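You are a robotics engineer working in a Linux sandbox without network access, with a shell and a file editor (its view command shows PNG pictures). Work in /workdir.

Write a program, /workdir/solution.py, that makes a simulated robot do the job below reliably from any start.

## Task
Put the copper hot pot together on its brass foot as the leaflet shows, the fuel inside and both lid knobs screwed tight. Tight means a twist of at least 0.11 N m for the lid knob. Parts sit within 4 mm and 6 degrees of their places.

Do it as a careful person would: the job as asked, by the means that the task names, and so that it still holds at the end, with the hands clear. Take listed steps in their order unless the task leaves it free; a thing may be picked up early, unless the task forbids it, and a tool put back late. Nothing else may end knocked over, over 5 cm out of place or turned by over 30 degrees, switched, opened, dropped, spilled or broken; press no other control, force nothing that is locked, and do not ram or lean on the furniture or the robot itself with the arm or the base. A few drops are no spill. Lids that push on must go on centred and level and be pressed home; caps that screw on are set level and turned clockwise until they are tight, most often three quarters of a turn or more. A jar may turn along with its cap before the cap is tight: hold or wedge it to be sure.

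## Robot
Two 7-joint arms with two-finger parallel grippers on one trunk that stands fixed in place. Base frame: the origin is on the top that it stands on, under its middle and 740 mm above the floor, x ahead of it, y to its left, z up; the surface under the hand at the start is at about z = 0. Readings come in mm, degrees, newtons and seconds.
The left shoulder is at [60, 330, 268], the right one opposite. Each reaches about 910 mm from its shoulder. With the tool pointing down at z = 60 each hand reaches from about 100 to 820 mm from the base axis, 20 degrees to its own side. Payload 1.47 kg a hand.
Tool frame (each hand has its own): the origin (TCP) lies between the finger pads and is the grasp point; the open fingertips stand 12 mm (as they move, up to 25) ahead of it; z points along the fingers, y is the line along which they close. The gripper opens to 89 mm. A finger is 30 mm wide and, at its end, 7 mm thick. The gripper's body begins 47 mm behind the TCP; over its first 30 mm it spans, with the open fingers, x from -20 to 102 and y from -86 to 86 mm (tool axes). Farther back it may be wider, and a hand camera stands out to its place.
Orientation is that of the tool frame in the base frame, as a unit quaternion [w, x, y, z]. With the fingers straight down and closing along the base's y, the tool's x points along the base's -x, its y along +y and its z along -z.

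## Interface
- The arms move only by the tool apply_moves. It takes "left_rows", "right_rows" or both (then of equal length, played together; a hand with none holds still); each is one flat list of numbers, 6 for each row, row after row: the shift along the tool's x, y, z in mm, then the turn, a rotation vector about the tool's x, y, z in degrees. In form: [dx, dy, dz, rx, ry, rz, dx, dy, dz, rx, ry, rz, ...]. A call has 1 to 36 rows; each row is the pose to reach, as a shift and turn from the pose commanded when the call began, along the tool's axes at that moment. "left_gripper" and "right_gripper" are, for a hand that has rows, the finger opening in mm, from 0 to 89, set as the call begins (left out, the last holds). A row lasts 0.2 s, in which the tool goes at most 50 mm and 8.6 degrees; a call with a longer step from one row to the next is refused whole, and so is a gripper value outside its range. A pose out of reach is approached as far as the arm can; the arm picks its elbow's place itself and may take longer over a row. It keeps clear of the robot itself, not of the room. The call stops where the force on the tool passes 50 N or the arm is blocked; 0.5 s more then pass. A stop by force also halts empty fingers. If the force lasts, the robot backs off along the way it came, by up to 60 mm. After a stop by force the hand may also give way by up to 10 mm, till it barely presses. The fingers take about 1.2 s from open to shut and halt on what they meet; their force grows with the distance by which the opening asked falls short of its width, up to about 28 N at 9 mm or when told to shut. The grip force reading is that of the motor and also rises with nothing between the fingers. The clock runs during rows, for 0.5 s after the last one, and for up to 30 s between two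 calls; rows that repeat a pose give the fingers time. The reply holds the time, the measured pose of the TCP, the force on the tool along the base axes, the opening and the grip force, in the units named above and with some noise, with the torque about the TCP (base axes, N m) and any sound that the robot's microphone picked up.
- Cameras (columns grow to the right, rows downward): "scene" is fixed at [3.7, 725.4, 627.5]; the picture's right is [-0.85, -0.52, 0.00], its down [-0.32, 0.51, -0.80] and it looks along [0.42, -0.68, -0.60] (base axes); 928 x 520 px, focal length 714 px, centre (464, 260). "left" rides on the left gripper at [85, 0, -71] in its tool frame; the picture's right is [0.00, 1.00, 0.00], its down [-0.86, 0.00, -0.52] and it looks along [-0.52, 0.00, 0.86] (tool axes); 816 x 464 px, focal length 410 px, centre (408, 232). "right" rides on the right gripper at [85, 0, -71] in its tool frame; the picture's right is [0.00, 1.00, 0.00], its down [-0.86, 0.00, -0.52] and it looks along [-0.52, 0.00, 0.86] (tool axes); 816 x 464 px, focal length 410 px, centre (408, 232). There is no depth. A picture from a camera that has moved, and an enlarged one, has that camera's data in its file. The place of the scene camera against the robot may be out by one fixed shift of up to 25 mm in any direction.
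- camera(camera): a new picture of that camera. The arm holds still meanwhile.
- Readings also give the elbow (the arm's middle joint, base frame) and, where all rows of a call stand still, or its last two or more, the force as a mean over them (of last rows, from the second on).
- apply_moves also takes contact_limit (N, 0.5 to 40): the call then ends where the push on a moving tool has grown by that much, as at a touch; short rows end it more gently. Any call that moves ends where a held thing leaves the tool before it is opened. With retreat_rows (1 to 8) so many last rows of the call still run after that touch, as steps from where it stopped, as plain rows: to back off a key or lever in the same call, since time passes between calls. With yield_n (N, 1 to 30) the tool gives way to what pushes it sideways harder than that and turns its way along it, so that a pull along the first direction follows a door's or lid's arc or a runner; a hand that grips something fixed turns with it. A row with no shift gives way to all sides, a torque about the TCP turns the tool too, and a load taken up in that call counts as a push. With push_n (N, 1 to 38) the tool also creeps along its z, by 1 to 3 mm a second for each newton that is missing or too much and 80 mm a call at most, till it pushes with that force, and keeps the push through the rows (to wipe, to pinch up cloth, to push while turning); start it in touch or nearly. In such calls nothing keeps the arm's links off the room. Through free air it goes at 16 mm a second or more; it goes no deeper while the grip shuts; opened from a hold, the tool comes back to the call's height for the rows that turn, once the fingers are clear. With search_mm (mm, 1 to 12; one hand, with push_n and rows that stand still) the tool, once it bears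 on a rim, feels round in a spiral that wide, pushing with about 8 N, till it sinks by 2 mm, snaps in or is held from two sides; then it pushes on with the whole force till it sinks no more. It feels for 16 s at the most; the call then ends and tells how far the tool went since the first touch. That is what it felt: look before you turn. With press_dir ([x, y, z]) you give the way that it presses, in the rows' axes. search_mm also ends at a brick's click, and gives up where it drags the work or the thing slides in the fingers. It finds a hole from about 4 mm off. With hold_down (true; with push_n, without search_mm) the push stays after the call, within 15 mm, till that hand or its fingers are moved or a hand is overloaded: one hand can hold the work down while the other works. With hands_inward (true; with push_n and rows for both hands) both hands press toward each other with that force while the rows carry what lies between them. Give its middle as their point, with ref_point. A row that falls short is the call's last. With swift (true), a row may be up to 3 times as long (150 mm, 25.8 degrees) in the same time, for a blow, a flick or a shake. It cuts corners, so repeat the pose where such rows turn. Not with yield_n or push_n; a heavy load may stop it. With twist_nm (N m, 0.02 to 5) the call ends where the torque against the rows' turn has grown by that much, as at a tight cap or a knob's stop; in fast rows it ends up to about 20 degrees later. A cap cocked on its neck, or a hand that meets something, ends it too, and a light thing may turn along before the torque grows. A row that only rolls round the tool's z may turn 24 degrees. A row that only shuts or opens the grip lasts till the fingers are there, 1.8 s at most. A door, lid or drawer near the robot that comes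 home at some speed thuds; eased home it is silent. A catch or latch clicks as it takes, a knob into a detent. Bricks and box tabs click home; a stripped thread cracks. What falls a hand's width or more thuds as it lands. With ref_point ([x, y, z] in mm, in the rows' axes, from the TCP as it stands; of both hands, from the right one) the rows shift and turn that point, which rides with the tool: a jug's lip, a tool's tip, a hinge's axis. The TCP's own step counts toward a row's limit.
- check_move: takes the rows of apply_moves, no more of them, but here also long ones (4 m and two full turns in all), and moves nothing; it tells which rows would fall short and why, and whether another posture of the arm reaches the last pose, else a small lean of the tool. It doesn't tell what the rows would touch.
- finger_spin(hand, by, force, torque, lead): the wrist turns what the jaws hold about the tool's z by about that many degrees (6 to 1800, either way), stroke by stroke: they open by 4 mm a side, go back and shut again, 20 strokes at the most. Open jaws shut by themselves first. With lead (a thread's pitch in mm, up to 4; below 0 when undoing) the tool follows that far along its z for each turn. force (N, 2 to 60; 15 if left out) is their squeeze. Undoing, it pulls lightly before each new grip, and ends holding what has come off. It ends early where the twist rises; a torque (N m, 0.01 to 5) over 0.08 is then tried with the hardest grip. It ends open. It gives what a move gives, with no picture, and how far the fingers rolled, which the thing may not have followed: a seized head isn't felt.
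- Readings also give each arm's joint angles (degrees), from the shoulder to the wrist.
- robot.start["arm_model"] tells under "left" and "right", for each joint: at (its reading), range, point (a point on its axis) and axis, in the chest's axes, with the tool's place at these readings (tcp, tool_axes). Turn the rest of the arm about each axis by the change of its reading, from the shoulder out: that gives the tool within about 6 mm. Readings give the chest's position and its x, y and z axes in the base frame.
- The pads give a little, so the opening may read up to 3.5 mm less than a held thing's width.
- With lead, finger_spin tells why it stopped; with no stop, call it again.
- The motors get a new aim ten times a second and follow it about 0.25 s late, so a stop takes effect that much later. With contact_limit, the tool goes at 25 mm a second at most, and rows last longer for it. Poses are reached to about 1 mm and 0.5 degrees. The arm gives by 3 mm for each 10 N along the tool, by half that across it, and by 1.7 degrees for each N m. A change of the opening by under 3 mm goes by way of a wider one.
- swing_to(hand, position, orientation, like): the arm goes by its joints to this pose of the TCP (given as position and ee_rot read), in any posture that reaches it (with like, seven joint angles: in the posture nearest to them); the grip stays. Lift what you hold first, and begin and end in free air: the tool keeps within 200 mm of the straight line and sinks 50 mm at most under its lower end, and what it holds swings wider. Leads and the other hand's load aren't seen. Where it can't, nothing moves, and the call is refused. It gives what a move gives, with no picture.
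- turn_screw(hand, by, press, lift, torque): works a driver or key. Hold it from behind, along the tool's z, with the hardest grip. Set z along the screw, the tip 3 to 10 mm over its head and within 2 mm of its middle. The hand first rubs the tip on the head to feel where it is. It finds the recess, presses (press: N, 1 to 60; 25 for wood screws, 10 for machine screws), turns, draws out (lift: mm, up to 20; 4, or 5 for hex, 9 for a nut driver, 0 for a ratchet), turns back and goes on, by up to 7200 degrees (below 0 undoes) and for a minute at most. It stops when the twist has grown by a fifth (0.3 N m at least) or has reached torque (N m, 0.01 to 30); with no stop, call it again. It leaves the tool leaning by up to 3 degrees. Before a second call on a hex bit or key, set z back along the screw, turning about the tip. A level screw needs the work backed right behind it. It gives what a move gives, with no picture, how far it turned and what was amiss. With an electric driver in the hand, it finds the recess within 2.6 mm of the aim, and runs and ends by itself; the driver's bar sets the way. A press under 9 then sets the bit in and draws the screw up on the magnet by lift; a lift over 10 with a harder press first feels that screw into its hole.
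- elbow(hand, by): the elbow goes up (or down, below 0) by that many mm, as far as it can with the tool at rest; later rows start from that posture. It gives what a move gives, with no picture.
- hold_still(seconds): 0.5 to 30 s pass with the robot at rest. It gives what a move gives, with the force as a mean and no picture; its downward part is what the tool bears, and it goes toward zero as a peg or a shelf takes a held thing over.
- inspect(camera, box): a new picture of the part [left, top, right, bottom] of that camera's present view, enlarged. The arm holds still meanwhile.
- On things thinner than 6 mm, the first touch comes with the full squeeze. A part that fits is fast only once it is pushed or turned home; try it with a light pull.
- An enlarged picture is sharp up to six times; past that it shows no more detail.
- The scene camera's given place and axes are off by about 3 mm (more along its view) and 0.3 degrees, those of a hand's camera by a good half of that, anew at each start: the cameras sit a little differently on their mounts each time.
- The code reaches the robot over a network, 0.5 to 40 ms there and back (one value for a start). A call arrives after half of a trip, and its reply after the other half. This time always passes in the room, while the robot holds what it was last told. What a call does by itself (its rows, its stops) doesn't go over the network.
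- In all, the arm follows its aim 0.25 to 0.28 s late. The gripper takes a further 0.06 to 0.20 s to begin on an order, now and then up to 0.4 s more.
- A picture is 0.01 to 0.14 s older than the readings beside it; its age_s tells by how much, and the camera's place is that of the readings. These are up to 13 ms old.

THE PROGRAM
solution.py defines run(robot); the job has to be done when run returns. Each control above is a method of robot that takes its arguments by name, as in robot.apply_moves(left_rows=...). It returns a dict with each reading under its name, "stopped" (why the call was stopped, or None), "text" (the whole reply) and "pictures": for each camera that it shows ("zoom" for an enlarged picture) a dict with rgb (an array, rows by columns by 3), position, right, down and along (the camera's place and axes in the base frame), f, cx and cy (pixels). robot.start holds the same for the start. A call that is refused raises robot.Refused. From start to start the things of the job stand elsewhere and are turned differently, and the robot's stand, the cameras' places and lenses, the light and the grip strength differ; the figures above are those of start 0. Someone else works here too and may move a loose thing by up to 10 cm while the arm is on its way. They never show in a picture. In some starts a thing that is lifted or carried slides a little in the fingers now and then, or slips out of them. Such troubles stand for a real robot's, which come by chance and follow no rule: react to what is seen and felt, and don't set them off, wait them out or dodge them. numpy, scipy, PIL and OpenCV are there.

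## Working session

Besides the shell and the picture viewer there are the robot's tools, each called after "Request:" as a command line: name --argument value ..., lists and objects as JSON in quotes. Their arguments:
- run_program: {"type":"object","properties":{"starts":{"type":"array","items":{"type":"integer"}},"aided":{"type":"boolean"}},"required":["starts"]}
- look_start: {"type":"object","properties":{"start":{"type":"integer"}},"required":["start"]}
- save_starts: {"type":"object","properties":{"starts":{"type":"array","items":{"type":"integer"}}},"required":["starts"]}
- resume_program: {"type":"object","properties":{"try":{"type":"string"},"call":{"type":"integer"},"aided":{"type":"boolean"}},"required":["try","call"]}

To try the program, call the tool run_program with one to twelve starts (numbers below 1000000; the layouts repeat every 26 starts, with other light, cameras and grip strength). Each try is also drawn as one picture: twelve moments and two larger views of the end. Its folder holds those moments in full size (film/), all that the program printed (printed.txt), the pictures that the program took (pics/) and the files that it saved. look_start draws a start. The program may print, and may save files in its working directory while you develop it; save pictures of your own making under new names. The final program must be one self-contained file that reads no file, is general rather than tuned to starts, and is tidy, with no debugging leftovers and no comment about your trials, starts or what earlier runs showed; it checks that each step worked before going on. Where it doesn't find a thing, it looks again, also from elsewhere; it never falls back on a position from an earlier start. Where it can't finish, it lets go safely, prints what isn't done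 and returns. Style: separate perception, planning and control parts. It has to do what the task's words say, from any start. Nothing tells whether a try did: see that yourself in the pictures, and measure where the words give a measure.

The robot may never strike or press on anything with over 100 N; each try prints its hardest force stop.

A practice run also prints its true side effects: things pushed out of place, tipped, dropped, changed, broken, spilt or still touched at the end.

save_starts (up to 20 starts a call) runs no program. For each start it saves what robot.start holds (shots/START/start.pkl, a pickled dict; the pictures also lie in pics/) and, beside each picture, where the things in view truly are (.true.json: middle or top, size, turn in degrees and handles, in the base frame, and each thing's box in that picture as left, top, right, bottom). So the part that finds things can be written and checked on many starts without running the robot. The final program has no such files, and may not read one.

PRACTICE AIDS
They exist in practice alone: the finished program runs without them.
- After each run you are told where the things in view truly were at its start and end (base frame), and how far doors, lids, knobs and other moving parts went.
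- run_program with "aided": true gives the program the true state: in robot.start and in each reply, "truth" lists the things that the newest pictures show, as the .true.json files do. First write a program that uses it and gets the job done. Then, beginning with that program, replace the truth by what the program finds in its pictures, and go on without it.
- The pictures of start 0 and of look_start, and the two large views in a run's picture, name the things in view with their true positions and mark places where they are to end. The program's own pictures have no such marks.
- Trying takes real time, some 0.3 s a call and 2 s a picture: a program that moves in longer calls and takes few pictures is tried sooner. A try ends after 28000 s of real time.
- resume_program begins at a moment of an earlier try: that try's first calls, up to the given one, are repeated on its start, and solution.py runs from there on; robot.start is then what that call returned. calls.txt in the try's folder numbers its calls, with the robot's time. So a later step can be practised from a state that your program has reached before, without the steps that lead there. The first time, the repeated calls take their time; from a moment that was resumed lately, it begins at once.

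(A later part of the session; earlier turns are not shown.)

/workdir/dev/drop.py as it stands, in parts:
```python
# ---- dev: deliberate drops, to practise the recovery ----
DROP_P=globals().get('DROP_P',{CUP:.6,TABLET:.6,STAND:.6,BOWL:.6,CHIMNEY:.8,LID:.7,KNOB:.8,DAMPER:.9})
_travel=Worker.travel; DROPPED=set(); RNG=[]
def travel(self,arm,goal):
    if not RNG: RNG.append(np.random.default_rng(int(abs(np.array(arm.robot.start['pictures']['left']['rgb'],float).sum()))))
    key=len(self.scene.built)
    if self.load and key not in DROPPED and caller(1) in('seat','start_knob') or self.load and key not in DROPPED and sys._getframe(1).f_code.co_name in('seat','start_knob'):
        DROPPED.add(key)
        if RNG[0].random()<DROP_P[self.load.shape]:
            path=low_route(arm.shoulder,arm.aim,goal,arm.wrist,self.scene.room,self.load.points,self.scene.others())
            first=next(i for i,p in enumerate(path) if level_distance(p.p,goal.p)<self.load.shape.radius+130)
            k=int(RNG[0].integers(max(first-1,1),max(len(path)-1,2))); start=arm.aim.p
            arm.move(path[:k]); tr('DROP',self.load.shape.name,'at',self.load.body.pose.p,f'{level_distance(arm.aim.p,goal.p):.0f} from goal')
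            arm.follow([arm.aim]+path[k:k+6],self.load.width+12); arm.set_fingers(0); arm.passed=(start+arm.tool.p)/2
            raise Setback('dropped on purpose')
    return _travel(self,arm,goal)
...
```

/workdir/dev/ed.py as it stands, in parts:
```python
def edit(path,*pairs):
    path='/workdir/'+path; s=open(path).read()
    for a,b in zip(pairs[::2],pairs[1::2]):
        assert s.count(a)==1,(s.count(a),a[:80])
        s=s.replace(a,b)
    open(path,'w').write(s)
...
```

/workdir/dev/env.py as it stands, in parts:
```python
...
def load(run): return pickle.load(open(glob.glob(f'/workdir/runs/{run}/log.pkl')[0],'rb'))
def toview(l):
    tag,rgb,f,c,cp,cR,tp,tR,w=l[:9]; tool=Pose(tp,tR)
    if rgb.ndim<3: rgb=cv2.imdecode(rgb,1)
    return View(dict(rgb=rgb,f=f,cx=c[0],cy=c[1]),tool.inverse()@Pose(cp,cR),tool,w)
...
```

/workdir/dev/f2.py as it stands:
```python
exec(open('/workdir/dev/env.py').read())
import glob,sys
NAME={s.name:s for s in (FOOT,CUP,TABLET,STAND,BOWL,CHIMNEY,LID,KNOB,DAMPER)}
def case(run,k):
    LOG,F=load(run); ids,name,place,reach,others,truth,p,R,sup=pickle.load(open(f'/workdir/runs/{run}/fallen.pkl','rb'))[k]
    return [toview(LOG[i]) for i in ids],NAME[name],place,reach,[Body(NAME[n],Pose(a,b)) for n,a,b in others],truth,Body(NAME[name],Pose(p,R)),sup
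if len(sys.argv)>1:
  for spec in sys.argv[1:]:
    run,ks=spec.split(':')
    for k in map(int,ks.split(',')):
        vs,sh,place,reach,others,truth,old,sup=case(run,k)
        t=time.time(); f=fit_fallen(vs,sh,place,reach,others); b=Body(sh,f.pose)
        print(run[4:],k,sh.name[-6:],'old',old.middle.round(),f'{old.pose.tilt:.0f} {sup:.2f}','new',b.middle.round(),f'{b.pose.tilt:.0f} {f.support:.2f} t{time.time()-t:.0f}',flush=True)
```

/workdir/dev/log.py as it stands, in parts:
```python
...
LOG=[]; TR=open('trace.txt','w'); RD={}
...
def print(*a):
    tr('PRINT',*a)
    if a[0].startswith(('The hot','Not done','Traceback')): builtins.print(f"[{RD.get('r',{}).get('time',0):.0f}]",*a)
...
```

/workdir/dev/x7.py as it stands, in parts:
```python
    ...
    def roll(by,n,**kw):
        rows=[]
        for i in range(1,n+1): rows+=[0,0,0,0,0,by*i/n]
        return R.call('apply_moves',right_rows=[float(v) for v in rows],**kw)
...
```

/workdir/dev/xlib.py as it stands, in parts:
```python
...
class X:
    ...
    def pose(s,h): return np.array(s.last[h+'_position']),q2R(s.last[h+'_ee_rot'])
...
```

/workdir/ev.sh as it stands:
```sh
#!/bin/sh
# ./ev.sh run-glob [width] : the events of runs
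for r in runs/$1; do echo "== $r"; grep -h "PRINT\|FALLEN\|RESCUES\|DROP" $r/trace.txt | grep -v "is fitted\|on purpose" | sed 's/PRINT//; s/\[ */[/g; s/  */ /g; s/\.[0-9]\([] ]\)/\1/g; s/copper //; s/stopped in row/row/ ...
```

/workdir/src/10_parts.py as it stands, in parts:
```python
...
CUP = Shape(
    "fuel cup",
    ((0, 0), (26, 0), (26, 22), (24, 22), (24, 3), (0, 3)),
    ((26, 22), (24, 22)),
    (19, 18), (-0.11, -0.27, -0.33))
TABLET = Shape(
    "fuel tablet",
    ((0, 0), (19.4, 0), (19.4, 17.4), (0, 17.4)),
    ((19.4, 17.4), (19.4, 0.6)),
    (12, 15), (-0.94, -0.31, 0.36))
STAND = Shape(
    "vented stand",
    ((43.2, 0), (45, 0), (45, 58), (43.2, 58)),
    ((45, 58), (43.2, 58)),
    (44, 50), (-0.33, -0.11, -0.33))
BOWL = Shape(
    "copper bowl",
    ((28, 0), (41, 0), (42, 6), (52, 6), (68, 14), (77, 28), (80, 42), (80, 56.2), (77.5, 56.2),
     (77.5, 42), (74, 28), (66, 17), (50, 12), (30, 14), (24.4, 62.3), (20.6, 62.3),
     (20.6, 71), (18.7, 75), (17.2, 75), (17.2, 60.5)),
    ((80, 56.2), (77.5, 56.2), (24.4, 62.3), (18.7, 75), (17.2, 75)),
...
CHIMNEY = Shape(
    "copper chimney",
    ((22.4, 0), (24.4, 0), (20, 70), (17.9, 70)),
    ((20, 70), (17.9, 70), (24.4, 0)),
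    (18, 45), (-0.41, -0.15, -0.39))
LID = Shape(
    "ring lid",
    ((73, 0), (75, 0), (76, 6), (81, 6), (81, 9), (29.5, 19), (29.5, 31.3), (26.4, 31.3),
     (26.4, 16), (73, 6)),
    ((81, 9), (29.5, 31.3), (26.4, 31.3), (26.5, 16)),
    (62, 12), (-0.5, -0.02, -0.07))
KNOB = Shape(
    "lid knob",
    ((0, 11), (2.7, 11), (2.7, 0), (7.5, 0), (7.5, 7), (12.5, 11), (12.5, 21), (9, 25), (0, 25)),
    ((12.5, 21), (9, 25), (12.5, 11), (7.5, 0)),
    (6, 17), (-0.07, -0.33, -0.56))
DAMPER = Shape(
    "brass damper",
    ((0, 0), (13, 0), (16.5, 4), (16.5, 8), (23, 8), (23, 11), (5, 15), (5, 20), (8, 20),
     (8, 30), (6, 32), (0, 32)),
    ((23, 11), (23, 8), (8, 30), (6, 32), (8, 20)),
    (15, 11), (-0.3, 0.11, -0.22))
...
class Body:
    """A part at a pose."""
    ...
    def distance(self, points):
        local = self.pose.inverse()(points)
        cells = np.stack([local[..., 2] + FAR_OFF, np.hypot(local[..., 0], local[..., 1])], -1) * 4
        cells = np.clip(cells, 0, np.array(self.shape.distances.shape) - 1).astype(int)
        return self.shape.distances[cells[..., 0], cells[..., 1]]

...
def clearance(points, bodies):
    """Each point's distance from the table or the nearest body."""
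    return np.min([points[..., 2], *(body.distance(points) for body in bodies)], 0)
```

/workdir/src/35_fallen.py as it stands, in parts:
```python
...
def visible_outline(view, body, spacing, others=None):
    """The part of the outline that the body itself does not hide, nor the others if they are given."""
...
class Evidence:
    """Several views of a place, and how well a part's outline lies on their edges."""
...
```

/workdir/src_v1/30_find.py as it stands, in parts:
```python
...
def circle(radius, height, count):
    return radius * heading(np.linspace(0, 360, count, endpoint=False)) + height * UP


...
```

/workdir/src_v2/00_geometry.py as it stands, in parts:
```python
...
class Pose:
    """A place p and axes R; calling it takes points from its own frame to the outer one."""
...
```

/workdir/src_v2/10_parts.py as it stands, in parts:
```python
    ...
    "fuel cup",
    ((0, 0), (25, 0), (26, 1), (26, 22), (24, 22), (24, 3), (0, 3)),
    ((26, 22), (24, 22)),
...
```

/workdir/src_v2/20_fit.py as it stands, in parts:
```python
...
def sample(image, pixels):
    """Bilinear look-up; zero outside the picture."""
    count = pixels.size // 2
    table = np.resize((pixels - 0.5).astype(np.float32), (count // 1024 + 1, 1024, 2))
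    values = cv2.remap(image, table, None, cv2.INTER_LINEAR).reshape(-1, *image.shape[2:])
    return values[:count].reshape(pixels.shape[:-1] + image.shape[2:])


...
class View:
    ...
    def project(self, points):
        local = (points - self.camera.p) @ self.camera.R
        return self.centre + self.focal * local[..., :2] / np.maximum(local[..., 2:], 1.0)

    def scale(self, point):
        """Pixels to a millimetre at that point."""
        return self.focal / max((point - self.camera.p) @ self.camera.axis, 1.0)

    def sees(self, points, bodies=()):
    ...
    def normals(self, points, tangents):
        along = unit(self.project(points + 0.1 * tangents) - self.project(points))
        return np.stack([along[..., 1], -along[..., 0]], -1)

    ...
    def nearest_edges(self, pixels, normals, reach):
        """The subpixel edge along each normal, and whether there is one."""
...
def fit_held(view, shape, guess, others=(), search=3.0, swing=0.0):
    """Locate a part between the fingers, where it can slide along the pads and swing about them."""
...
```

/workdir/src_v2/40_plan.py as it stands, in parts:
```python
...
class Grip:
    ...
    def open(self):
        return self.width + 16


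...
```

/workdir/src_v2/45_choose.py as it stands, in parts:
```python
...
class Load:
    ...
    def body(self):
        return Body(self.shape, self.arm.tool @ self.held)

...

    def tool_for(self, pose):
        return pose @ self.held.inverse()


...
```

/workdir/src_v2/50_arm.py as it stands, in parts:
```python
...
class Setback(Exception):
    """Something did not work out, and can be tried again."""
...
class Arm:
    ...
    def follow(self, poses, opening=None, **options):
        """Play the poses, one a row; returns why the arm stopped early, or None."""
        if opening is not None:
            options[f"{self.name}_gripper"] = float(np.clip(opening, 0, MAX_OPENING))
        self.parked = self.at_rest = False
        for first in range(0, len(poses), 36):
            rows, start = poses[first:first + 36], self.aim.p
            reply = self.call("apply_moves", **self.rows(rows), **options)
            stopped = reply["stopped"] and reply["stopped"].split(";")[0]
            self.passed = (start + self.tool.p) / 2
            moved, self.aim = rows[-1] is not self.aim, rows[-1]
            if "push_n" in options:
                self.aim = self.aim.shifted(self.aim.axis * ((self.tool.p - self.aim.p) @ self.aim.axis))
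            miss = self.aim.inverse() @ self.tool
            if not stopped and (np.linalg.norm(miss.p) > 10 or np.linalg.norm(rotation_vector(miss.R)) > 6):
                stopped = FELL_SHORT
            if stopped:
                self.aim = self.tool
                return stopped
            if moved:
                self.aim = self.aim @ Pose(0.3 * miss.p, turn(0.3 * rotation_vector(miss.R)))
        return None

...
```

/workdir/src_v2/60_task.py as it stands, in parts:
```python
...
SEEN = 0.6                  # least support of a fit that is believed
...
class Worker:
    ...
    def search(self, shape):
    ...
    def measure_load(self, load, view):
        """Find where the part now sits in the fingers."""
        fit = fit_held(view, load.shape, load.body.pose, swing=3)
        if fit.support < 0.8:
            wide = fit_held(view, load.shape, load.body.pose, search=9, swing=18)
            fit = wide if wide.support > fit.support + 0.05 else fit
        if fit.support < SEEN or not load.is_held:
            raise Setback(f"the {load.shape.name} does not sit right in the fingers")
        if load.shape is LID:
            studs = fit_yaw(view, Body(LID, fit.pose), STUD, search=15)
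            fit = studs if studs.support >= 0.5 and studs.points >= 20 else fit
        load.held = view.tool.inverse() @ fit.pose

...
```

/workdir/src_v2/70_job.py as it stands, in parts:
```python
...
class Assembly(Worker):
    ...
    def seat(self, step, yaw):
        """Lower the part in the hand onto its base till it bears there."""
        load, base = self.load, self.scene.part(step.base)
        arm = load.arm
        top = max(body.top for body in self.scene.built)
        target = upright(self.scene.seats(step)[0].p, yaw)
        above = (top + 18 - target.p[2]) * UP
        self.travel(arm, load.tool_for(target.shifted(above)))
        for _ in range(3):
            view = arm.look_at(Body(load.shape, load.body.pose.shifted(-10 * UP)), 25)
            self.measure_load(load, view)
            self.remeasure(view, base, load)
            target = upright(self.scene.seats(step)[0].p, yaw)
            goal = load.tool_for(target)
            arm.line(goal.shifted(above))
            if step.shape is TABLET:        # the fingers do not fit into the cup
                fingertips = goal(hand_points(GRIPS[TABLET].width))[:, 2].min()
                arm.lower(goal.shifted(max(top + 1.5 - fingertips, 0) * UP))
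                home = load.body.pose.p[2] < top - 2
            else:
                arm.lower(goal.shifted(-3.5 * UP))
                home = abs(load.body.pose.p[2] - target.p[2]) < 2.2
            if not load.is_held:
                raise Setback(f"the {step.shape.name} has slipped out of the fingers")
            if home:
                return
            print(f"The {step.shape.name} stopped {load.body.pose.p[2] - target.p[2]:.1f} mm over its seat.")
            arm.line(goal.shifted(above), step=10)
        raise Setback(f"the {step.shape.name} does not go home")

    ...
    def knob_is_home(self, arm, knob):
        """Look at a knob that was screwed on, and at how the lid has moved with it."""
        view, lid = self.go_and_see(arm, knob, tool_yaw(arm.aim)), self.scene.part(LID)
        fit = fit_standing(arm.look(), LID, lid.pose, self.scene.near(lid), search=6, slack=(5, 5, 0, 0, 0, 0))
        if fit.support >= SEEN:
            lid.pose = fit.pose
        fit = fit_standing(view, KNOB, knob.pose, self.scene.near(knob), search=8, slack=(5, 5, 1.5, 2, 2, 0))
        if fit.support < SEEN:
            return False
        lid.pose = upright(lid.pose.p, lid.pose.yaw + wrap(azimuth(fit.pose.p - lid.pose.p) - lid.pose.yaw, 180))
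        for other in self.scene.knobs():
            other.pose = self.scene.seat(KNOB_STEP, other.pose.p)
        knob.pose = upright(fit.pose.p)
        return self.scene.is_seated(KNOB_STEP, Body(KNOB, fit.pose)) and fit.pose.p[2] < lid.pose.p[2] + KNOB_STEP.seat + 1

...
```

```bash
cd /workdir && cat > /tmp/e9.py <<'EOF'
exec(open('/workdir/dev/ed.py').read())
edit('src/10_parts.py','((0, 0), (26, 0), (26, 22)','((0, 0), (25, 0), (26, 1), (26, 22)')
edit('src/60_task.py','''        fit = fit_held(view, load.shape, load.body.pose, swing=3)
''','''        load.check()
        fit = fit_held(view, load.shape, load.body.pose, swing=3)
''','if fit.support < SEEN or not load.is_held:','if fit.support < SEEN:')
edit('src/45_choose.py','''    def tool_for(''','''    def check(self):
        if not self.is_held:
            raise Setback(f"the {self.shape.name} has slipped out of the fingers")

    def tool_for(''')
edit('src/70_job.py','''            if not load.is_held:
                raise Setback(f"the {step.shape.name} has slipped out of the fingers")
''','''            load.check()
''','''            if not load.is_held:
                raise Setback("the knob has slipped out of the fingers")
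''','''            load.check()
''','''            if not load.is_held:
                raise Setback("the knob is gone from its stud")
''','''            load.check()
''')
edit('dev/drop.py','{CUP:.6,TABLET:.6,STAND:.6,BOWL:.6,CHIMNEY:.8,LID:.7,KNOB:.8,DAMPER:.9}','{CUP:.4,TABLET:.4,STAND:.5,BOWL:.5,CHIMNEY:.6,LID:.5,KNOB:.5,DAMPER:.7}',
'self.load.shape.radius+130','self.load.shape.radius+60','max(len(path)-1,2)','max(len(path)+1,2)')
EOF
python3 /tmp/e9.py; ./build.sh log drop; python3 dev/f2.py 021_start137:0
```

```text
start137 0 el cup old [297.  70.  19.] 180 0.86 new [297.  70.  17.] 1 0.91 t7
```

Request:
run_program --starts '[200,201,203,204,205,207]' --aided true

```text
start 200: the program ran to its end; ended at 1115 s after 775 calls; force stops 0; side effects: none; picture: runs/022_start200/film.png
truly, at the start (base frame, mm): brass foot middle [258.0, 198.0, 7.0], turned -81.0 degrees; fuel cup middle [454.0, 288.0, 11.0], turned -56.0 degrees; fuel tablet middle [408.0, 210.0, 9.0], turned 104.0 degrees; vented stand middle [395.0, 425.0, 29.0], turned 92.0 degrees; copper bowl middle [236.0, 422.0, 38.0], turned -101.0 degrees; copper chimney middle [433.0, 115.0, 35.0], turned 104.0 degrees; ring lid middle [180.0, -32.0, 16.0], turned 14.0 degrees; brass damper middle [523.0, -186.0, 16.0], turned -122.0 degrees; lid knob middle [481.0, -69.0, 13.0], turned -103.0 degrees; lid knob middle [340.0, 72.0, 13.0], turned 32.0 degrees; pierced corn round middle [229.0, 682.0, 17.0], turned 107.0 degrees; pierced corn round middle [157.0, 682.0, 17.0], turned 90.0 degrees; pierced lotus slice middle [208.0, 795.0, 12.0], turned 141.0 degrees; pierced corn round middle [303.0, 682.0, 17.0], turned 124.0 degrees; fish cake tube middle [131.0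, 795.0, 17.0], turned 141.0 degrees; bitter melon ring middle [229.0, 608.0, 13.0], turned 107.0 degrees
truly, at the end (base frame, mm): brass foot middle [258.0, 197.0, 7.0], turned -81.0 degrees; vented stand middle [259.0, 196.0, 35.0], turned 46.0 degrees; copper bowl middle [259.0, 195.0, 94.0], turned -120.0 degrees; copper chimney middle [259.0, 196.0, 153.0], turned 92.0 degrees; ring lid middle [258.0, 196.0, 122.0], turned 58.0 degrees; brass damper middle [261.0, 195.0, 196.0], turned -62.0 degrees; lid knob middle [292.0, 251.0, 128.0], turned 24.0 degrees; lid knob middle [224.0, 141.0, 128.0], turned 27.0 degrees; bitter melon ring middle [229.0, 608.0, 13.0], turned 107.0 degrees; pierced corn round middle [229.0, 682.0, 17.0], turned 107.0 degrees; bitter melon ring middle [303.0, 608.0, 13.0], turned 124.0 degrees; pierced corn round middle [157.0, 682.0, 17.0], turned 90.0 degrees; pierced corn round middle [303.0, 682.0, 17.0], turned 124.0 degrees; food tray middle [266.0, 645.0, 6.0], turned -90.0 degrees; square pot middle [346.0, -575.0, 32.0], turned -90.0 degrees; bitter melon ring middle [375.0, 608.0, 13.0], turned 141.0 degrees
[1107] The hot pot is together.

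start 201: the program ran to its end; ended at 1009 s after 810 calls; force stops 0; side effects: none; picture: runs/022_start201/film.png
truly, at the start (base frame, mm): brass foot middle [213.0, 88.0, 7.0], turned -57.0 degrees; fuel cup middle [412.0, 181.0, 11.0], turned 40.0 degrees; fuel tablet middle [366.0, 8.0, 9.0], turned -13.0 degrees; vented stand middle [464.0, 329.0, 29.0], turned 96.0 degrees; copper bowl middle [286.0, 329.0, 38.0], turned -98.0 degrees; copper chimney middle [467.0, 16.0, 35.0], turned 91.0 degrees; ring lid middle [298.0, -225.0, 16.0], turned -65.0 degrees; brass damper middle [473.0, -238.0, 16.0], turned -153.0 degrees; lid knob middle [377.0, -53.0, 13.0], turned 58.0 degrees; lid knob middle [369.0, 65.0, 13.0], turned -128.0 degrees; copper pot leaflet middle [628.0, 45.0, 133.0], turned -91.0 degrees; slotted divider middle [346.0, -386.0, 37.0], turned 0.0 degrees; slotted divider middle [346.0, -422.0, 37.0], turned 0.0 degrees; bitter melon ring middle [375.0, 508.0, 13.0], turned 141.0 degrees; bitter melon ring middle [303.0, 508.0, 13.0], turned 124.0 degrees; slotted divider middle [346.0, -456.0, 37.0], turned 0.0 degrees
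truly, at the end (base frame, mm): brass foot middle [213.0, 87.0, 7.0], turned -57.0 degrees; fuel cup middle [214.0, 87.0, 17.0], turned 2.0 degrees; fuel tablet middle [213.0, 86.0, 19.0], turned -27.0 degrees; vented stand middle [215.0, 86.0, 35.0], turned 35.0 degrees; copper bowl middle [215.0, 86.0, 94.0], turned -156.0 degrees; copper chimney middle [215.0, 86.0, 153.0], turned 32.0 degrees; ring lid middle [215.0, 88.0, 122.0], turned 26.0 degrees; brass damper middle [215.0, 86.0, 196.0], turned -93.0 degrees; lid knob middle [274.0, 116.0, 128.0], turned -164.0 degrees; lid knob middle [156.0, 60.0, 128.0], turned 136.0 degrees; pierced corn round middle [303.0, 582.0, 17.0], turned 124.0 degrees; bitter melon ring middle [229.0, 508.0, 13.0], turned 107.0 degrees; food tray middle [266.0, 545.0, 6.0], turned -90.0 degrees; slotted divider middle [346.0, -492.0, 37.0], turned 0.0 degrees; square pot middle [346.0, -675.0, 32.0], turned -90.0 degrees; bitter melon ring middle [157.0, 508.0, 13.0], turned 90.0 degrees
[1004] The hot pot is together.

start 203: the program ran to its end; ended at 1264 s after 938 calls; force stops 0; side effects: none; picture: runs/022_start203/film.png
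truly, at the start (base frame, mm): brass foot middle [223.0, 73.0, 7.0], turned -119.0 degrees; fuel cup middle [431.0, 235.0, 11.0], turned 162.0 degrees; fuel tablet middle [410.0, 68.0, 9.0], turned -123.0 degrees; vented stand middle [434.0, 382.0, 29.0], turned -90.0 degrees; copper bowl middle [251.0, 277.0, 38.0], turned -176.0 degrees; copper chimney middle [466.0, -62.0, 35.0], turned 101.0 degrees; ring lid middle [245.0, -155.0, 16.0], turned -65.0 degrees; brass damper middle [409.0, -145.0, 16.0], turned -175.0 degrees; lid knob middle [422.0, -338.0, 13.0], turned 68.0 degrees; lid knob middle [431.0, -224.0, 13.0], turned 153.0 degrees; copper pot leaflet middle [638.0, 73.0, 133.0], turned -90.0 degrees; slotted divider middle [346.0, -386.0, 37.0], turned 0.0 degrees; slotted divider middle [346.0, -421.0, 37.0], turned 0.0 degrees; slotted divider middle [346.0, -456.0, 37.0], turned 0.0 degrees; divider rack middle [346.0, -439.0, 14.0], turned -90.0 degrees; slotted divider middle [346.0, -491.0, 37.0], turned 0.0 degrees
truly, at the end (base frame, mm): fuel cup middle [223.0, 72.0, 17.0], turned 122.0 degrees; fuel tablet middle [223.0, 70.0, 19.0], turned -140.0 degrees; vented stand middle [223.0, 71.0, 35.0], turned -164.0 degrees; copper bowl middle [223.0, 72.0, 94.0], turned 146.0 degrees; copper chimney middle [223.0, 72.0, 153.0], turned 80.0 degrees; ring lid middle [224.0, 72.0, 122.0], turned -30.0 degrees; brass damper middle [225.0, 72.0, 196.0], turned 69.0 degrees; lid knob middle [168.0, 105.0, 128.0], turned -133.0 degrees; lid knob middle [280.0, 40.0, 128.0], turned -160.0 degrees; pierced corn round middle [229.0, 582.0, 17.0], turned 107.0 degrees; pierced corn round middle [156.0, 582.0, 17.0], turned 90.0 degrees; pierced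 corn round middle [302.0, 582.0, 17.0], turned 124.0 degrees; pierced lotus slice middle [208.0, 695.0, 12.0], turned 141.0 degrees; bitter melon ring middle [229.0, 508.0, 13.0], turned 107.0 degrees; square pot middle [346.0, -675.0, 32.0], turned -90.0 degrees; slotted divider middle [346.0, -491.0, 37.0], turned 0.0 degrees
[1258] The hot pot is together.

start 204: the program ran to its end; ended at 1173 s after 852 calls; force stops 0; side effects: none; picture: runs/022_start204/film.png
truly, at the start (base frame, mm): brass foot middle [249.0, 85.0, 7.0], turned -157.0 degrees; fuel cup middle [428.0, 205.0, 11.0], turned 21.0 degrees; fuel tablet middle [409.0, 44.0, 9.0], turned 9.0 degrees; vented stand middle [415.0, 321.0, 29.0], turned 97.0 degrees; copper bowl middle [237.0, 295.0, 38.0], turned 0.0 degrees; copper chimney middle [474.0, -27.0, 35.0], turned 85.0 degrees; ring lid middle [304.0, -129.0, 16.0], turned -91.0 degrees; brass damper middle [485.0, -241.0, 16.0], turned -51.0 degrees; lid knob middle [169.0, -156.0, 13.0], turned 169.0 degrees; lid knob middle [527.0, -171.0, 13.0], turned -109.0 degrees; copper pot leaflet middle [630.0, 70.0, 133.0], turned -90.0 degrees; slotted divider middle [346.0, -386.0, 37.0], turned 0.0 degrees; slotted divider middle [346.0, -421.0, 37.0], turned 0.0 degrees; slotted divider middle [346.0, -456.0, 37.0], turned 0.0 degrees; divider rack middle [346.0, -439.0, 14.0], turned -90.0 degrees; bitter melon ring middle [375.0, 508.0, 13.0], turned 141.0 degrees
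truly, at the end (base frame, mm): brass foot middle [249.0, 85.0, 7.0], turned -157.0 degrees; vented stand middle [248.0, 84.0, 35.0], turned 43.0 degrees; copper bowl middle [247.0, 85.0, 94.0], turned -133.0 degrees; copper chimney middle [247.0, 84.0, 153.0], turned 54.0 degrees; ring lid middle [249.0, 85.0, 122.0], turned -131.0 degrees; brass damper middle [248.0, 83.0, 196.0], turned 17.0 degrees; lid knob middle [206.0, 36.0, 128.0], turned 160.0 degrees; lid knob middle [292.0, 134.0, 128.0], turned -118.0 degrees; pierced corn round middle [302.0, 582.0, 17.0], turned 124.0 degrees; bitter melon ring middle [229.0, 508.0, 13.0], turned 107.0 degrees; food tray middle [266.0, 545.0, 6.0], turned -90.0 degrees; bitter melon ring middle [302.0, 508.0, 13.0], turned 124.0 degrees; square pot middle [346.0, -675.0, 32.0], turned -90.0 degrees; slotted divider middle [346.0, -491.0, 37.0], turned 0.0 degrees; pierced corn round middle [375.0, 582.0, 17.0], turned 141.0 degrees; slotted divider middle [346.0, -456.0, 37.0], turned 0.0 degrees
[1167] The hot pot is together.

start 205: the program ran to its end; ended at 264 s after 204 calls; force stops 0; side effects: none; picture: runs/022_start205/film.png
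truly, at the start (base frame, mm): brass foot middle [191.0, 78.0, 7.0], turned -61.0 degrees; fuel cup middle [368.0, 121.0, 11.0], turned 140.0 degrees; fuel tablet middle [453.0, 51.0, 9.0], turned 86.0 degrees; vented stand middle [521.0, 332.0, 29.0], turned -107.0 degrees; copper bowl middle [256.0, 304.0, 38.0], turned -69.0 degrees; copper chimney middle [376.0, 23.0, 35.0], turned 57.0 degrees; ring lid middle [260.0, -167.0, 16.0], turned -79.0 degrees; brass damper middle [408.0, -60.0, 16.0], turned -107.0 degrees; lid knob middle [478.0, -199.0, 13.0], turned 153.0 degrees; lid knob middle [336.0, -307.0, 13.0], turned -176.0 degrees; slotted divider middle [346.0, -386.0, 37.0], turned 0.0 degrees; copper pot leaflet middle [627.0, -4.0, 133.0], turned -88.0 degrees; bitter melon ring middle [375.0, 508.0, 13.0], turned 141.0 degrees; slotted divider middle [346.0, -421.0, 37.0], turned 0.0 degrees; bitter melon ring middle [302.0, 508.0, 13.0], turned 124.0 degrees; slotted divider middle [346.0, -456.0, 37.0], turned 0.0 degrees
truly, at the end (base frame, mm): brass foot middle [191.0, 78.0, 7.0], turned -61.0 degrees; fuel cup middle [189.0, 78.0, 17.0], turned 111.0 degrees; fuel tablet middle [240.0, 73.0, 20.0], turned 40.0 degrees; copper bowl middle [256.0, 304.0, 38.0], turned -69.0 degrees; copper chimney middle [376.0, 23.0, 35.0], turned 57.0 degrees; ring lid middle [260.0, -167.0, 16.0], turned -79.0 degrees; brass damper middle [408.0, -60.0, 16.0], turned -107.0 degrees; lid knob middle [336.0, -307.0, 13.0], turned -176.0 degrees; pierced corn round middle [229.0, 582.0, 17.0], turned 107.0 degrees; pierced corn round middle [156.0, 582.0, 17.0], turned 90.0 degrees; pierced corn round middle [302.0, 582.0, 17.0], turned 124.0 degrees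; pierced lotus slice middle [208.0, 695.0, 12.0], turned 141.0 degrees; bitter melon ring middle [229.0, 508.0, 13.0], turned 107.0 degrees; fish cake tube middle [131.0, 695.0, 17.0], turned 141.0 degrees; food tray middle [266.0, 545.0, 6.0], turned -90.0 degrees; square pot middle [346.0, -675.0, 32.0], turned -90.0 degrees
[254] Not done: fuel tablet, vented stand, copper bowl, copper chimney, ring lid, lid knob, lid knob, brass damper; 9 attempts have failed.

start 207: the program ran to its end; ended at 921 s after 710 calls; force stops 0; side effects: none; picture: runs/022_start207/film.png
truly, at the start (base frame, mm): brass foot middle [272.0, 176.0, 7.0], turned -101.0 degrees; fuel cup middle [444.0, 272.0, 11.0], turned -4.0 degrees; fuel tablet middle [431.0, 195.0, 9.0], turned 96.0 degrees; vented stand middle [398.0, 391.0, 29.0], turned 102.0 degrees; copper bowl middle [234.0, 431.0, 38.0], turned -1.0 degrees; copper chimney middle [463.0, 42.0, 35.0], turned 81.0 degrees; ring lid middle [238.0, -38.0, 16.0], turned -30.0 degrees; brass damper middle [400.0, -158.0, 16.0], turned -32.0 degrees; lid knob middle [406.0, 121.0, 13.0], turned -119.0 degrees; lid knob middle [439.0, -22.0, 13.0], turned -61.0 degrees; copper pot leaflet middle [637.0, 223.0, 133.0], turned -90.0 degrees; bitter melon ring middle [375.0, 608.0, 13.0], turned 141.0 degrees; bitter melon ring middle [303.0, 608.0, 13.0], turned 124.0 degrees; pierced corn round middle [375.0, 682.0, 17.0], turned 141.0 degrees; bitter melon ring middle [229.0, 608.0, 13.0], turned 107.0 degrees; food tray middle [266.0, 645.0, 6.0], turned -90.0 degrees
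truly, at the end (base frame, mm): brass foot middle [273.0, 177.0, 7.0], turned -101.0 degrees; vented stand middle [272.0, 176.0, 35.0], turned 56.0 degrees; copper bowl middle [270.0, 177.0, 94.0], turned -126.0 degrees; copper chimney middle [270.0, 176.0, 153.0], turned 94.0 degrees; ring lid middle [272.0, 177.0, 122.0], turned 59.0 degrees; brass damper middle [271.0, 176.0, 196.0], turned 0.0 degrees; lid knob middle [305.0, 233.0, 128.0], turned 20.0 degrees; lid knob middle [238.0, 122.0, 128.0], turned 146.0 degrees; bitter melon ring middle [229.0, 608.0, 13.0], turned 107.0 degrees; bitter melon ring middle [303.0, 608.0, 13.0], turned 124.0 degrees; food tray middle [266.0, 645.0, 6.0], turned -90.0 degrees; square pot middle [346.0, -575.0, 32.0], turned -90.0 degrees; bitter melon ring middle [375.0, 608.0, 13.0], turned 141.0 degrees; pierced corn round middle [375.0, 682.0, 17.0], turned 141.0 degrees; slotted divider middle [346.0, -392.0, 37.0], turned 0.0 degrees; slotted divider middle [346.0, -356.0, 37.0], turned 0.0 degrees
[914] The hot pot is together.
```

```bash
cd /workdir; ./ev.sh '022_*' 140 | grep -v "hot pot is\|Moving the" | sed 's/ from goal//; s/ reach [0-9]*//; s/ cpu [0-9]*//; s/FALLEN \([0-9]*\) \[[0-9, ]*\]/F\1/; s/\.0//g; s/RESCUES \([0-9]*\) \[(\([^)]*\)).*/R \1 \2/' | uniq | head -100
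```

```text
== runs/022_start200
[143] DROP bowl at [259 195 81] 1
[163] Setback: the brass foot is not where it was.
[187] Setback: the brass foot is not where it was.
[214] F0 bowl at [195 575 37] -> [236 561. 72. ] tilt 65 sup 0.25 truth [([259, 197, 94], 0)]
[249] F1 bowl at [258 197 32. ] -> [258 196 93] tilt 0 sup 0.79 truth [([259, 197, 94], 0)]
[278] F2 bowl at [258 196 93] -> [258 196 93. ] tilt 0 sup 0.75 truth [([259, 197, 94], 0)]
[317] DROP chimney at [306 169 148] 55
[344] F3 chimney at [217. 16. 35.] -> [200 -20. 36] tilt 58 sup 0.33 truth [([298, 175, 133], 36)]
[365] F4 chimney at [258 197 65] -> [297 175 133] tilt 35 sup 0.75 truth [([298, 175, 133], 36)]
[403] F5 chimney at [297 175 133] -> [297 175. 132] tilt 36 sup 0.88 truth [([298, 175, 133], 36)]
[403] R 600 'l', '0 w44 lean 6 rest 0'
[520] DROP lid knob at [373 235 129] 84
[542] F6 lid knob at [332. -18 12] -> [333 -27 12] tilt 91 sup 0.89 truth [([334, -28, 13], 90), ([34
[542] R 400 'l', '0 w25 lean 31 rest 0.5'
[763] DROP lid knob at [215 64 79] 77
[991] DROP brass damper at [259 196 205. ] 0
[1030] F7 brass damper at [258 197 94. ] -> [260 195 196] tilt 1 sup 0.82 truth [([261, 195
[1075] F8 brass damper at [260 195 196] -> [260 195 196] tilt 0 sup 0.93 truth [([261, 195, 196], 
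== runs/022_start201
[66] Setback: row 7 (left hand): the held thing left the tool.
[95] The fuel cup stopped 4 mm over its seat.
[171] Setback: row 6 (left hand): the held thing left the tool.
[229] Setback: row 18 (left hand): the held thing left the tool.
[285] DROP ring lid at [267 -70 147] 167
[348] DROP lid knob at [273 114 140] 0
[371] Setback: the arm fell short.
[405] F0 lid knob at [109 22 12] -> [109 22 25. ] tilt 0 sup 00 truth [([273, 115, 130], 0), ([369
[409] Setback: the arm fell short.
[441] F1 lid knob at [213 277 12] -> [213 277 25. ] tilt 0 sup 00 truth [([273, 115, 130], 0), ([369
[457] Setback: the arm fell short.
[482] Setback: no place to look from is in reach.
[525] F2 lid knob at [246 280 12] -> [246 280 25. ] tilt 0 sup 00 truth [([274, 114, 130], 0), ([369
[552] F3 lid knob at [-21. 84 12] -> [-21. 84 25. ] tilt 0 sup 00 truth [([274, 114, 130], 0), ([369
[576] F4 lid knob at [214 87 94] -> [275. 114. 129] tilt 2 sup 0.49 truth [([274, 114, 130], 0
[619] F5 lid knob at [275. 114. 129] -> [273 113 130] tilt 0 sup 0.94 truth [([274, 114, 130], 0), (
== runs/022_start203
[67] DROP fuel cup at [315 150. 23] 121
[142] DROP vented stand at [327 140 30] 132
[165] F0 vented stand at [329 134 29. ] -> [326 131 35] tilt 9 sup 0.95 truth [([326, 132, 36], 9)]
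[165] R 400 'l', '0 w5 lean 9 rest 0'
[236] DROP bowl at [262 225 29] 159
[275] Setback: row 2 (left hand): the held thing left the tool.
[303] Setback: the bowl is no longer under the hand.
[314] The bowl is not where it was.
[388] DROP ring lid at [222 63 204] 9
[416] F1 ring lid at [142. 160 15] -> [172. 90 132] tilt 38 sup 0.18 truth [([225, 74, 122], 0)]
[449] F2 ring lid at [222 72 94] -> [225 73 121] tilt 1 sup 0.80 truth [([225, 74, 122], 0)]
[484] F3 ring lid at [225 73 121] -> [224 74. 121] tilt 0 sup 0.83 truth [([225, 74, 122], 0)]
[499] R 200 'l', '0 w59 lean 0 rest 0'
[773] DROP lid knob at [287 19 154] 18
[797] F4 lid knob at [316 -6 12] -> [312 -2 12] tilt 179 sup 0.92 truth [([169, 107, 128], 0), ([3
[797] R 200 'r', '2 w25 lean 30 rest 2.5'
[862] F5 lid knob at [424 -24 21] -> [418. -27 11] tilt 69 sup 0.85 truth [([169, 107, 128], 0), (
[862] R 399 'r', '0 w25 lean 16 rest 0.1'
[1104] DROP brass damper at [280 -0 154] 94
[1132] F6 brass damper at [284 -24. 16. ] -> [290 -19 15] tilt 179 sup 0.79 truth [([290, -19, 16]
[1132] R 200 'r', '2 w46 lean 45 rest 2.1'
[1192] F7 brass damper at [392. -71 25] -> [409 -66 14] tilt 126 sup 0.80 truth [([410, -66, 16], 1
[1192] R 203 'r', '1 w46 lean 21 rest 1.3'
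== runs/022_start204
[88] DROP fuel tablet at [274 75 43] 29
[107] F0 fuel tablet at [301 65 8] -> [293 62 19] tilt 17 sup 0.93 truth [([294, 62, 20], 17)]
[107] R 200 'l', '0 w39 lean 2 rest 0'
[169] DROP vented stand at [354 180 17] 158
[252] DROP bowl at [250 125 78] 40
[298] F1 bowl at [440. 414. 37] -> [385 386 87] tilt 117 sup 0.26 truth [([251, 163, 70], 50)]
[320] F2 bowl at [249 84 32. ] -> [250 162 70] tilt 51 sup 0.73 truth [([251, 163, 70], 50)]
[347] F3 bowl at [250 162 70] -> [250 162 69] tilt 50 sup 0.74 truth [([251, 163, 70], 50)]
[347] R 400 'l', '0 w44 lean 5 rest 0'
[442] DROP chimney at [297 47 146] 63
[475] F4 chimney at [249 84 65] -> [282 57 133] tilt 35 sup 0.80 truth [([283, 58, 133], 34)]
[516] F5 chimney at [282 57 133] -> [282 57 133. ] tilt 34 sup 0.87 truth [([283, 58, 133], 34)]
[516] R 600 'l', '0 w44 lean 4 rest 0'
[650] Setback: row 20 (right hand): the held thing left the tool.
[671] F6 lid knob at [430 53 12] -> [429 58 12] tilt 179 sup 0.90 truth [([169, -156, 13], 0), ([430.
[671] R 196 'r', '2 w25 lean 29 rest 2.5'
[728] F7 lid knob at [448 8 21] -> [440 13 11] tilt 69 sup 0.86 truth [([169, -156, 13], 0), ([441,
[728] R 399 'r', '0 w25 lean 9 rest 0.1'
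[1119] DROP brass damper at [308 -17 132] 118
== runs/022_start205
[89] Setback: row 10 (left hand): the held thing left the tool.
[118] Setback: the fuel tablet has slipped out of the fingers.
[133] F0 fuel tablet at [191 77 17] -> [192. 66 16] tilt 34 sup 0.54 truth [([234, 71, 25], 42)]
[133] RESCUES 0 []
[133] Setback: there is no way to take the fuel tablet.
[150] F1 fuel tablet at [192. 66 16] -> [190 77 10] tilt 10 sup 0.69 truth [([234, 71, 25], 42)]
[150] RESCUES 0 []
[150] Setback: there is no way to take the fuel tablet.
[168] F2 fuel tablet at [190 77 10] -> [193. 61 17] tilt 27 sup 0.51 truth [([234, 71, 25], 42)]
[168] R 6 'l', '7 w39 lean 20 rest 0.1'
[183] Setback: the fingers did not get round the fuel tablet.
[196] F3 fuel tablet at [193. 61 17] -> [191. 77. 13.] tilt 12 sup 0.62 truth [([240, 73, 20], 17)]
[196] RESCUES 0 []
[196] Setback: there is no way to take the fuel tablet.
[215] F4 fuel tablet at [191. 77. 13.] -> [189. 76 10] tilt 10 sup 0.64 truth [([240, 73, 20], 17)]
[215] RESCUES 0 []
[215] Setback: there is no way to take the fuel tablet.
[232] F5 fuel tablet at [189. 76 10] -> [189 77. 10] tilt 7 sup 0.72 truth [([240, 73, 20], 17)]
[232] RESCUES 0 []
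```

```bash
cd /workdir && cat src/30_find.py | sed -n 5,48p; cat > dev/f4.py <<'EOF'
import sys; sys.argv=sys.argv[:1]
exec(open('/workdir/dev/f2.py').read())
import os
for path in sorted(glob.glob('/workdir/runs/02[2]*/fallen.pkl')):
    run=path.split('/')[-2]; LOG,F=load(run)
    for k,(ids,name,place,reach,others,truth,p,R,sup) in enumerate(pickle.load(open(path,'rb'))):
        if sup<0.3: continue
        vs=[toview(LOG[i]) for i in ids]; sh=NAME[name]; b=Body(sh,Pose(p,R)); others=[Body(NAME[n],Pose(a,c)) for n,a,c in others]
        ok=min([np.linalg.norm(b.middle-t[0]) for t in truth],default=99)<5
        ev=Evidence(vs,sh,others); hk=hn=n=0; tints=[]
        for v,known in zip(vs,ev.known):
            pts,tg,_=visible_outline(v,b,sh.size/15,others)
            if not len(pts): continue
            px,hit=v.nearest_edges(v.project(pts),v.normals(pts,tg),max(0.7*v.scale(b.middle),1))
            kn=sample(cv2.dilate(known,np.ones((3,3))),px).ravel()>0.5
            hk+=(hit&kn).sum(); hn+=(hit&~kn).sum(); n+=len(pts)
            c=np.array(sh.profile,float); mids=(c+np.roll(c,-1,0))/2
            s=b.pose(np.concatenate([circle(r,z,int(r*np.linalg.norm(d)/sh.size**2*150)+1) for (r,z),d in zip(mids,np.roll(c,-1,0)-c)]))
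            s=s[v.sees(s,[b,*others])]
            if len(s): tints.append(sample(v.tint,v.project(s)))
        t=np.median(np.concatenate(tints),0)-sh.tint
        deep=max([0]+[-b.distance(o.pose(np.concatenate([circle(r*f,z,36) for r,z in o.shape.profile for f in (1,)]))).min() for o in others]+[-clearance(b.pose(sh.skin),others).min()])
        print(run[-3:],k,name[-6:],'TRUE ' if ok else 'false',f'{sup:.2f} new {hn/(n+20):.2f} n {n} deep {deep:.1f} tint {t[0]:.2f} {t[1]:.2f} {t[2]:.2f}')
EOF
python3 dev/f4.py
```

```text
TABLE_LOW, TABLE_HIGH = np.array([-40.0, -560.0]), np.array([720.0, 860.0])


def likeness(view, shape, places):
    """How well each place shows the part's colour with bare mat all round it."""
    radius, height = shape.patch
    result = np.zeros(len(places))
    middles = places + height * UP
    pixels = view.project(middles)
    near = ((pixels > 0) & (pixels < view.size)).all(1) & (np.linalg.norm(middles - view.camera.p, axis=1) < 850)
    places = places[near, None]
    pixels = view.project(places + circle(radius, height, 10))
    inside = ((pixels > 0) & (pixels < view.size)).all(2)
    colour = sample(view.tint, pixels).sum(1) / np.maximum(inside.sum(1), 1)[:, None]
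    alike = np.exp(-0.5 * (((colour - shape.tint) / (0.16, 0.12, 0.3)) ** 2).sum(1))
    covered = (inside - sample(view.mat, pixels)).mean(1)
    around = sample(view.mat, view.project(places + circle(shape.radius + 9, height, 12))).mean(1)
    result[near] = alike * covered * around
    return result


def find_candidates(views, shape, taken=(), count=5):
    """Where the part may stand, as (merit, pose), the likeliest first."""
    step = min(shape.radius / 3, 7)
    places = grid(*(np.arange(low, high, step) for low, high in zip(TABLE_LOW, TABLE_HIGH)), [0])
    for body in taken:
        places = places[np.linalg.norm((places - body.pose.p)[:, :2], axis=1) > 0.7 * (body.shape.radius + shape.radius)]
    scores = np.array([likeness(view, shape, places) for view in views])
    merits = np.sort(scores, 0)[-2:].sum(0)
    search = 0.25 * shape.radius + 6
    shifts = grid(span(search, 1.5), span(search, 1.5), [0])
    candidates = []
    for _ in range(count):
        best = merits.argmax()
        if merits[best] < 0.1:
            break
        found = [found for index in np.argsort(-scores[:, best])[:2] if scores[index, best] > 0.03
                 for found in best_shifts(views[index], shape, upright(places[best]), (), shifts, 1.5)]
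        if found:
            candidates.append((merits[best] * max(edges for edges, _ in found), found[0][1]))
        merits[np.linalg.norm(places - places[best], axis=1) < 1.2 * shape.radius + 8] = 0
    return sorted(candidates, key=lambda candidate: -candidate[0])


200 1 r bowl TRUE  0.79 new 0.77 n 1420 deep 2.2 tint -0.04 0.01 -0.16
200 2 r bowl TRUE  0.75 new 0.69 n 1113 deep 2.8 tint -0.03 0.02 -0.16
200 3 himney false 0.33 new 0.10 n 462 deep 2.7 tint 0.02 -0.00 -0.03
200 4 himney TRUE  0.75 new 0.64 n 657 deep 0.8 tint -0.05 0.01 0.03
200 5 himney TRUE  0.88 new 0.81 n 479 deep 1.0 tint -0.13 0.06 0.12
200 6 d knob TRUE  0.89 new 0.88 n 739 deep 0.2 tint 0.13 0.02 -0.04
200 7 damper TRUE  0.82 new 0.50 n 871 deep 0.0 tint -0.06 -0.09 -0.10
200 8 damper TRUE  0.93 new 0.78 n 658 deep 0.0 tint -0.05 -0.10 -0.10
201 4 d knob TRUE  0.49 new 0.48 n 684 deep 2.3 tint -0.04 0.01 -0.11
201 5 d knob TRUE  0.94 new 0.87 n 585 deep 2.2 tint -0.08 0.03 -0.07
203 0  stand TRUE  0.95 new 0.88 n 779 deep 0.5 tint 0.10 -0.02 -0.11
203 2 ng lid TRUE  0.80 new 0.16 n 780 deep 1.0 tint -0.03 -0.09 -0.23
203 3 ng lid TRUE  0.83 new 0.22 n 574 deep 0.8 tint -0.07 -0.06 -0.18
203 4 d knob TRUE  0.92 new 0.91 n 526 deep 0.0 tint 0.14 -0.02 -0.15
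203 5 d knob TRUE  0.85 new 0.85 n 660 deep 0.4 tint 0.09 0.00 -0.11
203 6 damper TRUE  0.79 new 0.78 n 857 deep 0.2 tint -0.06 -0.11 -0.12
203 7 damper TRUE  0.80 new 0.80 n 939 deep 0.8 tint 0.08 -0.02 -0.08
204 0 tablet TRUE  0.93 new 0.77 n 446 deep 0.5 tint 0.06 -0.01 -0.18
204 2 r bowl TRUE  0.73 new 0.71 n 1091 deep 3.0 tint -0.06 0.02 -0.21
204 3 r bowl TRUE  0.74 new 0.72 n 926 deep 3.8 tint -0.02 0.03 -0.23
204 4 himney TRUE  0.80 new 0.66 n 662 deep 0.0 tint -0.02 -0.05 0.07
204 5 himney TRUE  0.87 new 0.72 n 485 deep 0.5 tint -0.04 -0.01 0.08
204 6 d knob TRUE  0.90 new 0.90 n 655 deep 0.1 tint 0.22 -0.00 -0.01
204 7 d knob TRUE  0.86 new 0.84 n 703 deep 0.5 tint 0.13 0.01 0.01
205 0 tablet false 0.54 new 0.25 n 390 deep 6.8 tint 0.71 0.14 -0.39
205 1 tablet false 0.69 new 0.31 n 260 deep 7.5 tint 0.90 0.05 -0.54
205 2 tablet false 0.51 new 0.23 n 370 deep 4.5 tint 0.75 0.11 -0.49
205 3 tablet false 0.62 new 0.40 n 289 deep 5.0 tint 0.91 0.02 -0.57
205 4 tablet false 0.64 new 0.50 n 279 deep 7.5 tint 0.90 0.04 -0.39
205 5 tablet false 0.72 new 0.45 n 288 deep 7.2 tint 0.88 0.07 -0.45
205 6 tablet false 0.72 new 0.41 n 270 deep 8.0 tint 0.89 0.04 -0.64
207 0 tablet TRUE  0.85 new 0.63 n 608 deep 0.0 tint 0.00 -0.01 -0.03
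207 1 tablet TRUE  0.93 new 0.67 n 454 deep 1.0 tint 0.06 -0.01 -0.05
207 2 himney TRUE  0.90 new 0.86 n 503 deep 0.0 tint 0.13 -0.03 -0.02
207 5 d knob TRUE  0.75 new 0.72 n 798 deep 1.9 tint 0.01 -0.04 -0.08
207 6 d knob TRUE  0.91 new 0.90 n 579 deep 2.2 tint 0.00 -0.03 -0.08
```

```bash
cd /workdir && grep -B3 "fell short" runs/022_start201/trace.txt | grep " mv " | sed 's/follow<//; s/_gripper//; s/  */ /g; s/F \[[^]]*\] Tz [-0-9.]*//' | cut -c1-170 | head -6; cat > dev/offs.py <<'EOF'
import re,glob,sys,numpy as np
from collections import defaultdict
D=defaultdict(list)
for g in sys.argv[1:]:
  for f in sorted(glob.glob(f'/workdir/runs/{g}/trace.txt')):
    P={'foot':np.zeros(2)}
    for l in open(f):
        m=re.search(r'SITS \w+ (\w+) True \[([^]]*)\]',l)
        if m: P[m[1]]=np.array(m[2].split(),float)[:2]
    for a,b in (('cup','foot'),('tablet','cup'),('stand','foot'),('bowl','stand'),('chimney','bowl'),('lid','bowl'),('damper','chimney')):
        if a in P and b in P: D[a].append((np.linalg.norm(P[a]),np.linalg.norm(P[a]-P[b])))
for a,v in D.items():
    v=np.array(v); print(a,len(v),'to foot mean %.1f max %.1f'%(v[:,0].mean(),v[:,0].max()),'to base mean %.1f max %.1f'%(v[:,1].mean(),v[:,1].max()))
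EOF
python3 dev/offs.py '020*' '021*'
```

```text
[ 371.5] mv l 19 {'left': 89.0} -> [ 219.8 -215.9 160.4] yaw -87 J7 -20 w 88.6  SHORT move<travel<travel J [ 92 23 -21 98 9 59 -19]
[ 409.0] mv r 13 {'right': 89.0} -> [ 29.7 119.3 308.5] yaw -46 J7 -114 w 88.6  SHORT move<travel<travel J [ 3 -33 71 108 31 84 114]
[ 457.0] mv r 13 {'right': 89.0} -> [179.7 146.1 225.8] yaw 61 J7 -21 w 88.6  SHORT move<travel<travel J [ 20 7 57 112 -7 64 20]
cup 20 to foot mean 0.7 max 1.5 to base mean 0.7 max 1.5
tablet 20 to foot mean 1.5 max 2.6 to base mean 1.2 max 2.4
stand 20 to foot mean 0.9 max 1.8 to base mean 0.9 max 1.8
bowl 20 to foot mean 1.0 max 2.4 to base mean 0.7 max 2.4
chimney 20 to foot mean 1.6 max 3.5 to base mean 0.9 max 1.5
lid 19 to foot mean 1.5 max 4.4 to base mean 1.0 max 2.4
damper 18 to foot mean 1.7 max 3.0 to base mean 1.5 max 4.1
```

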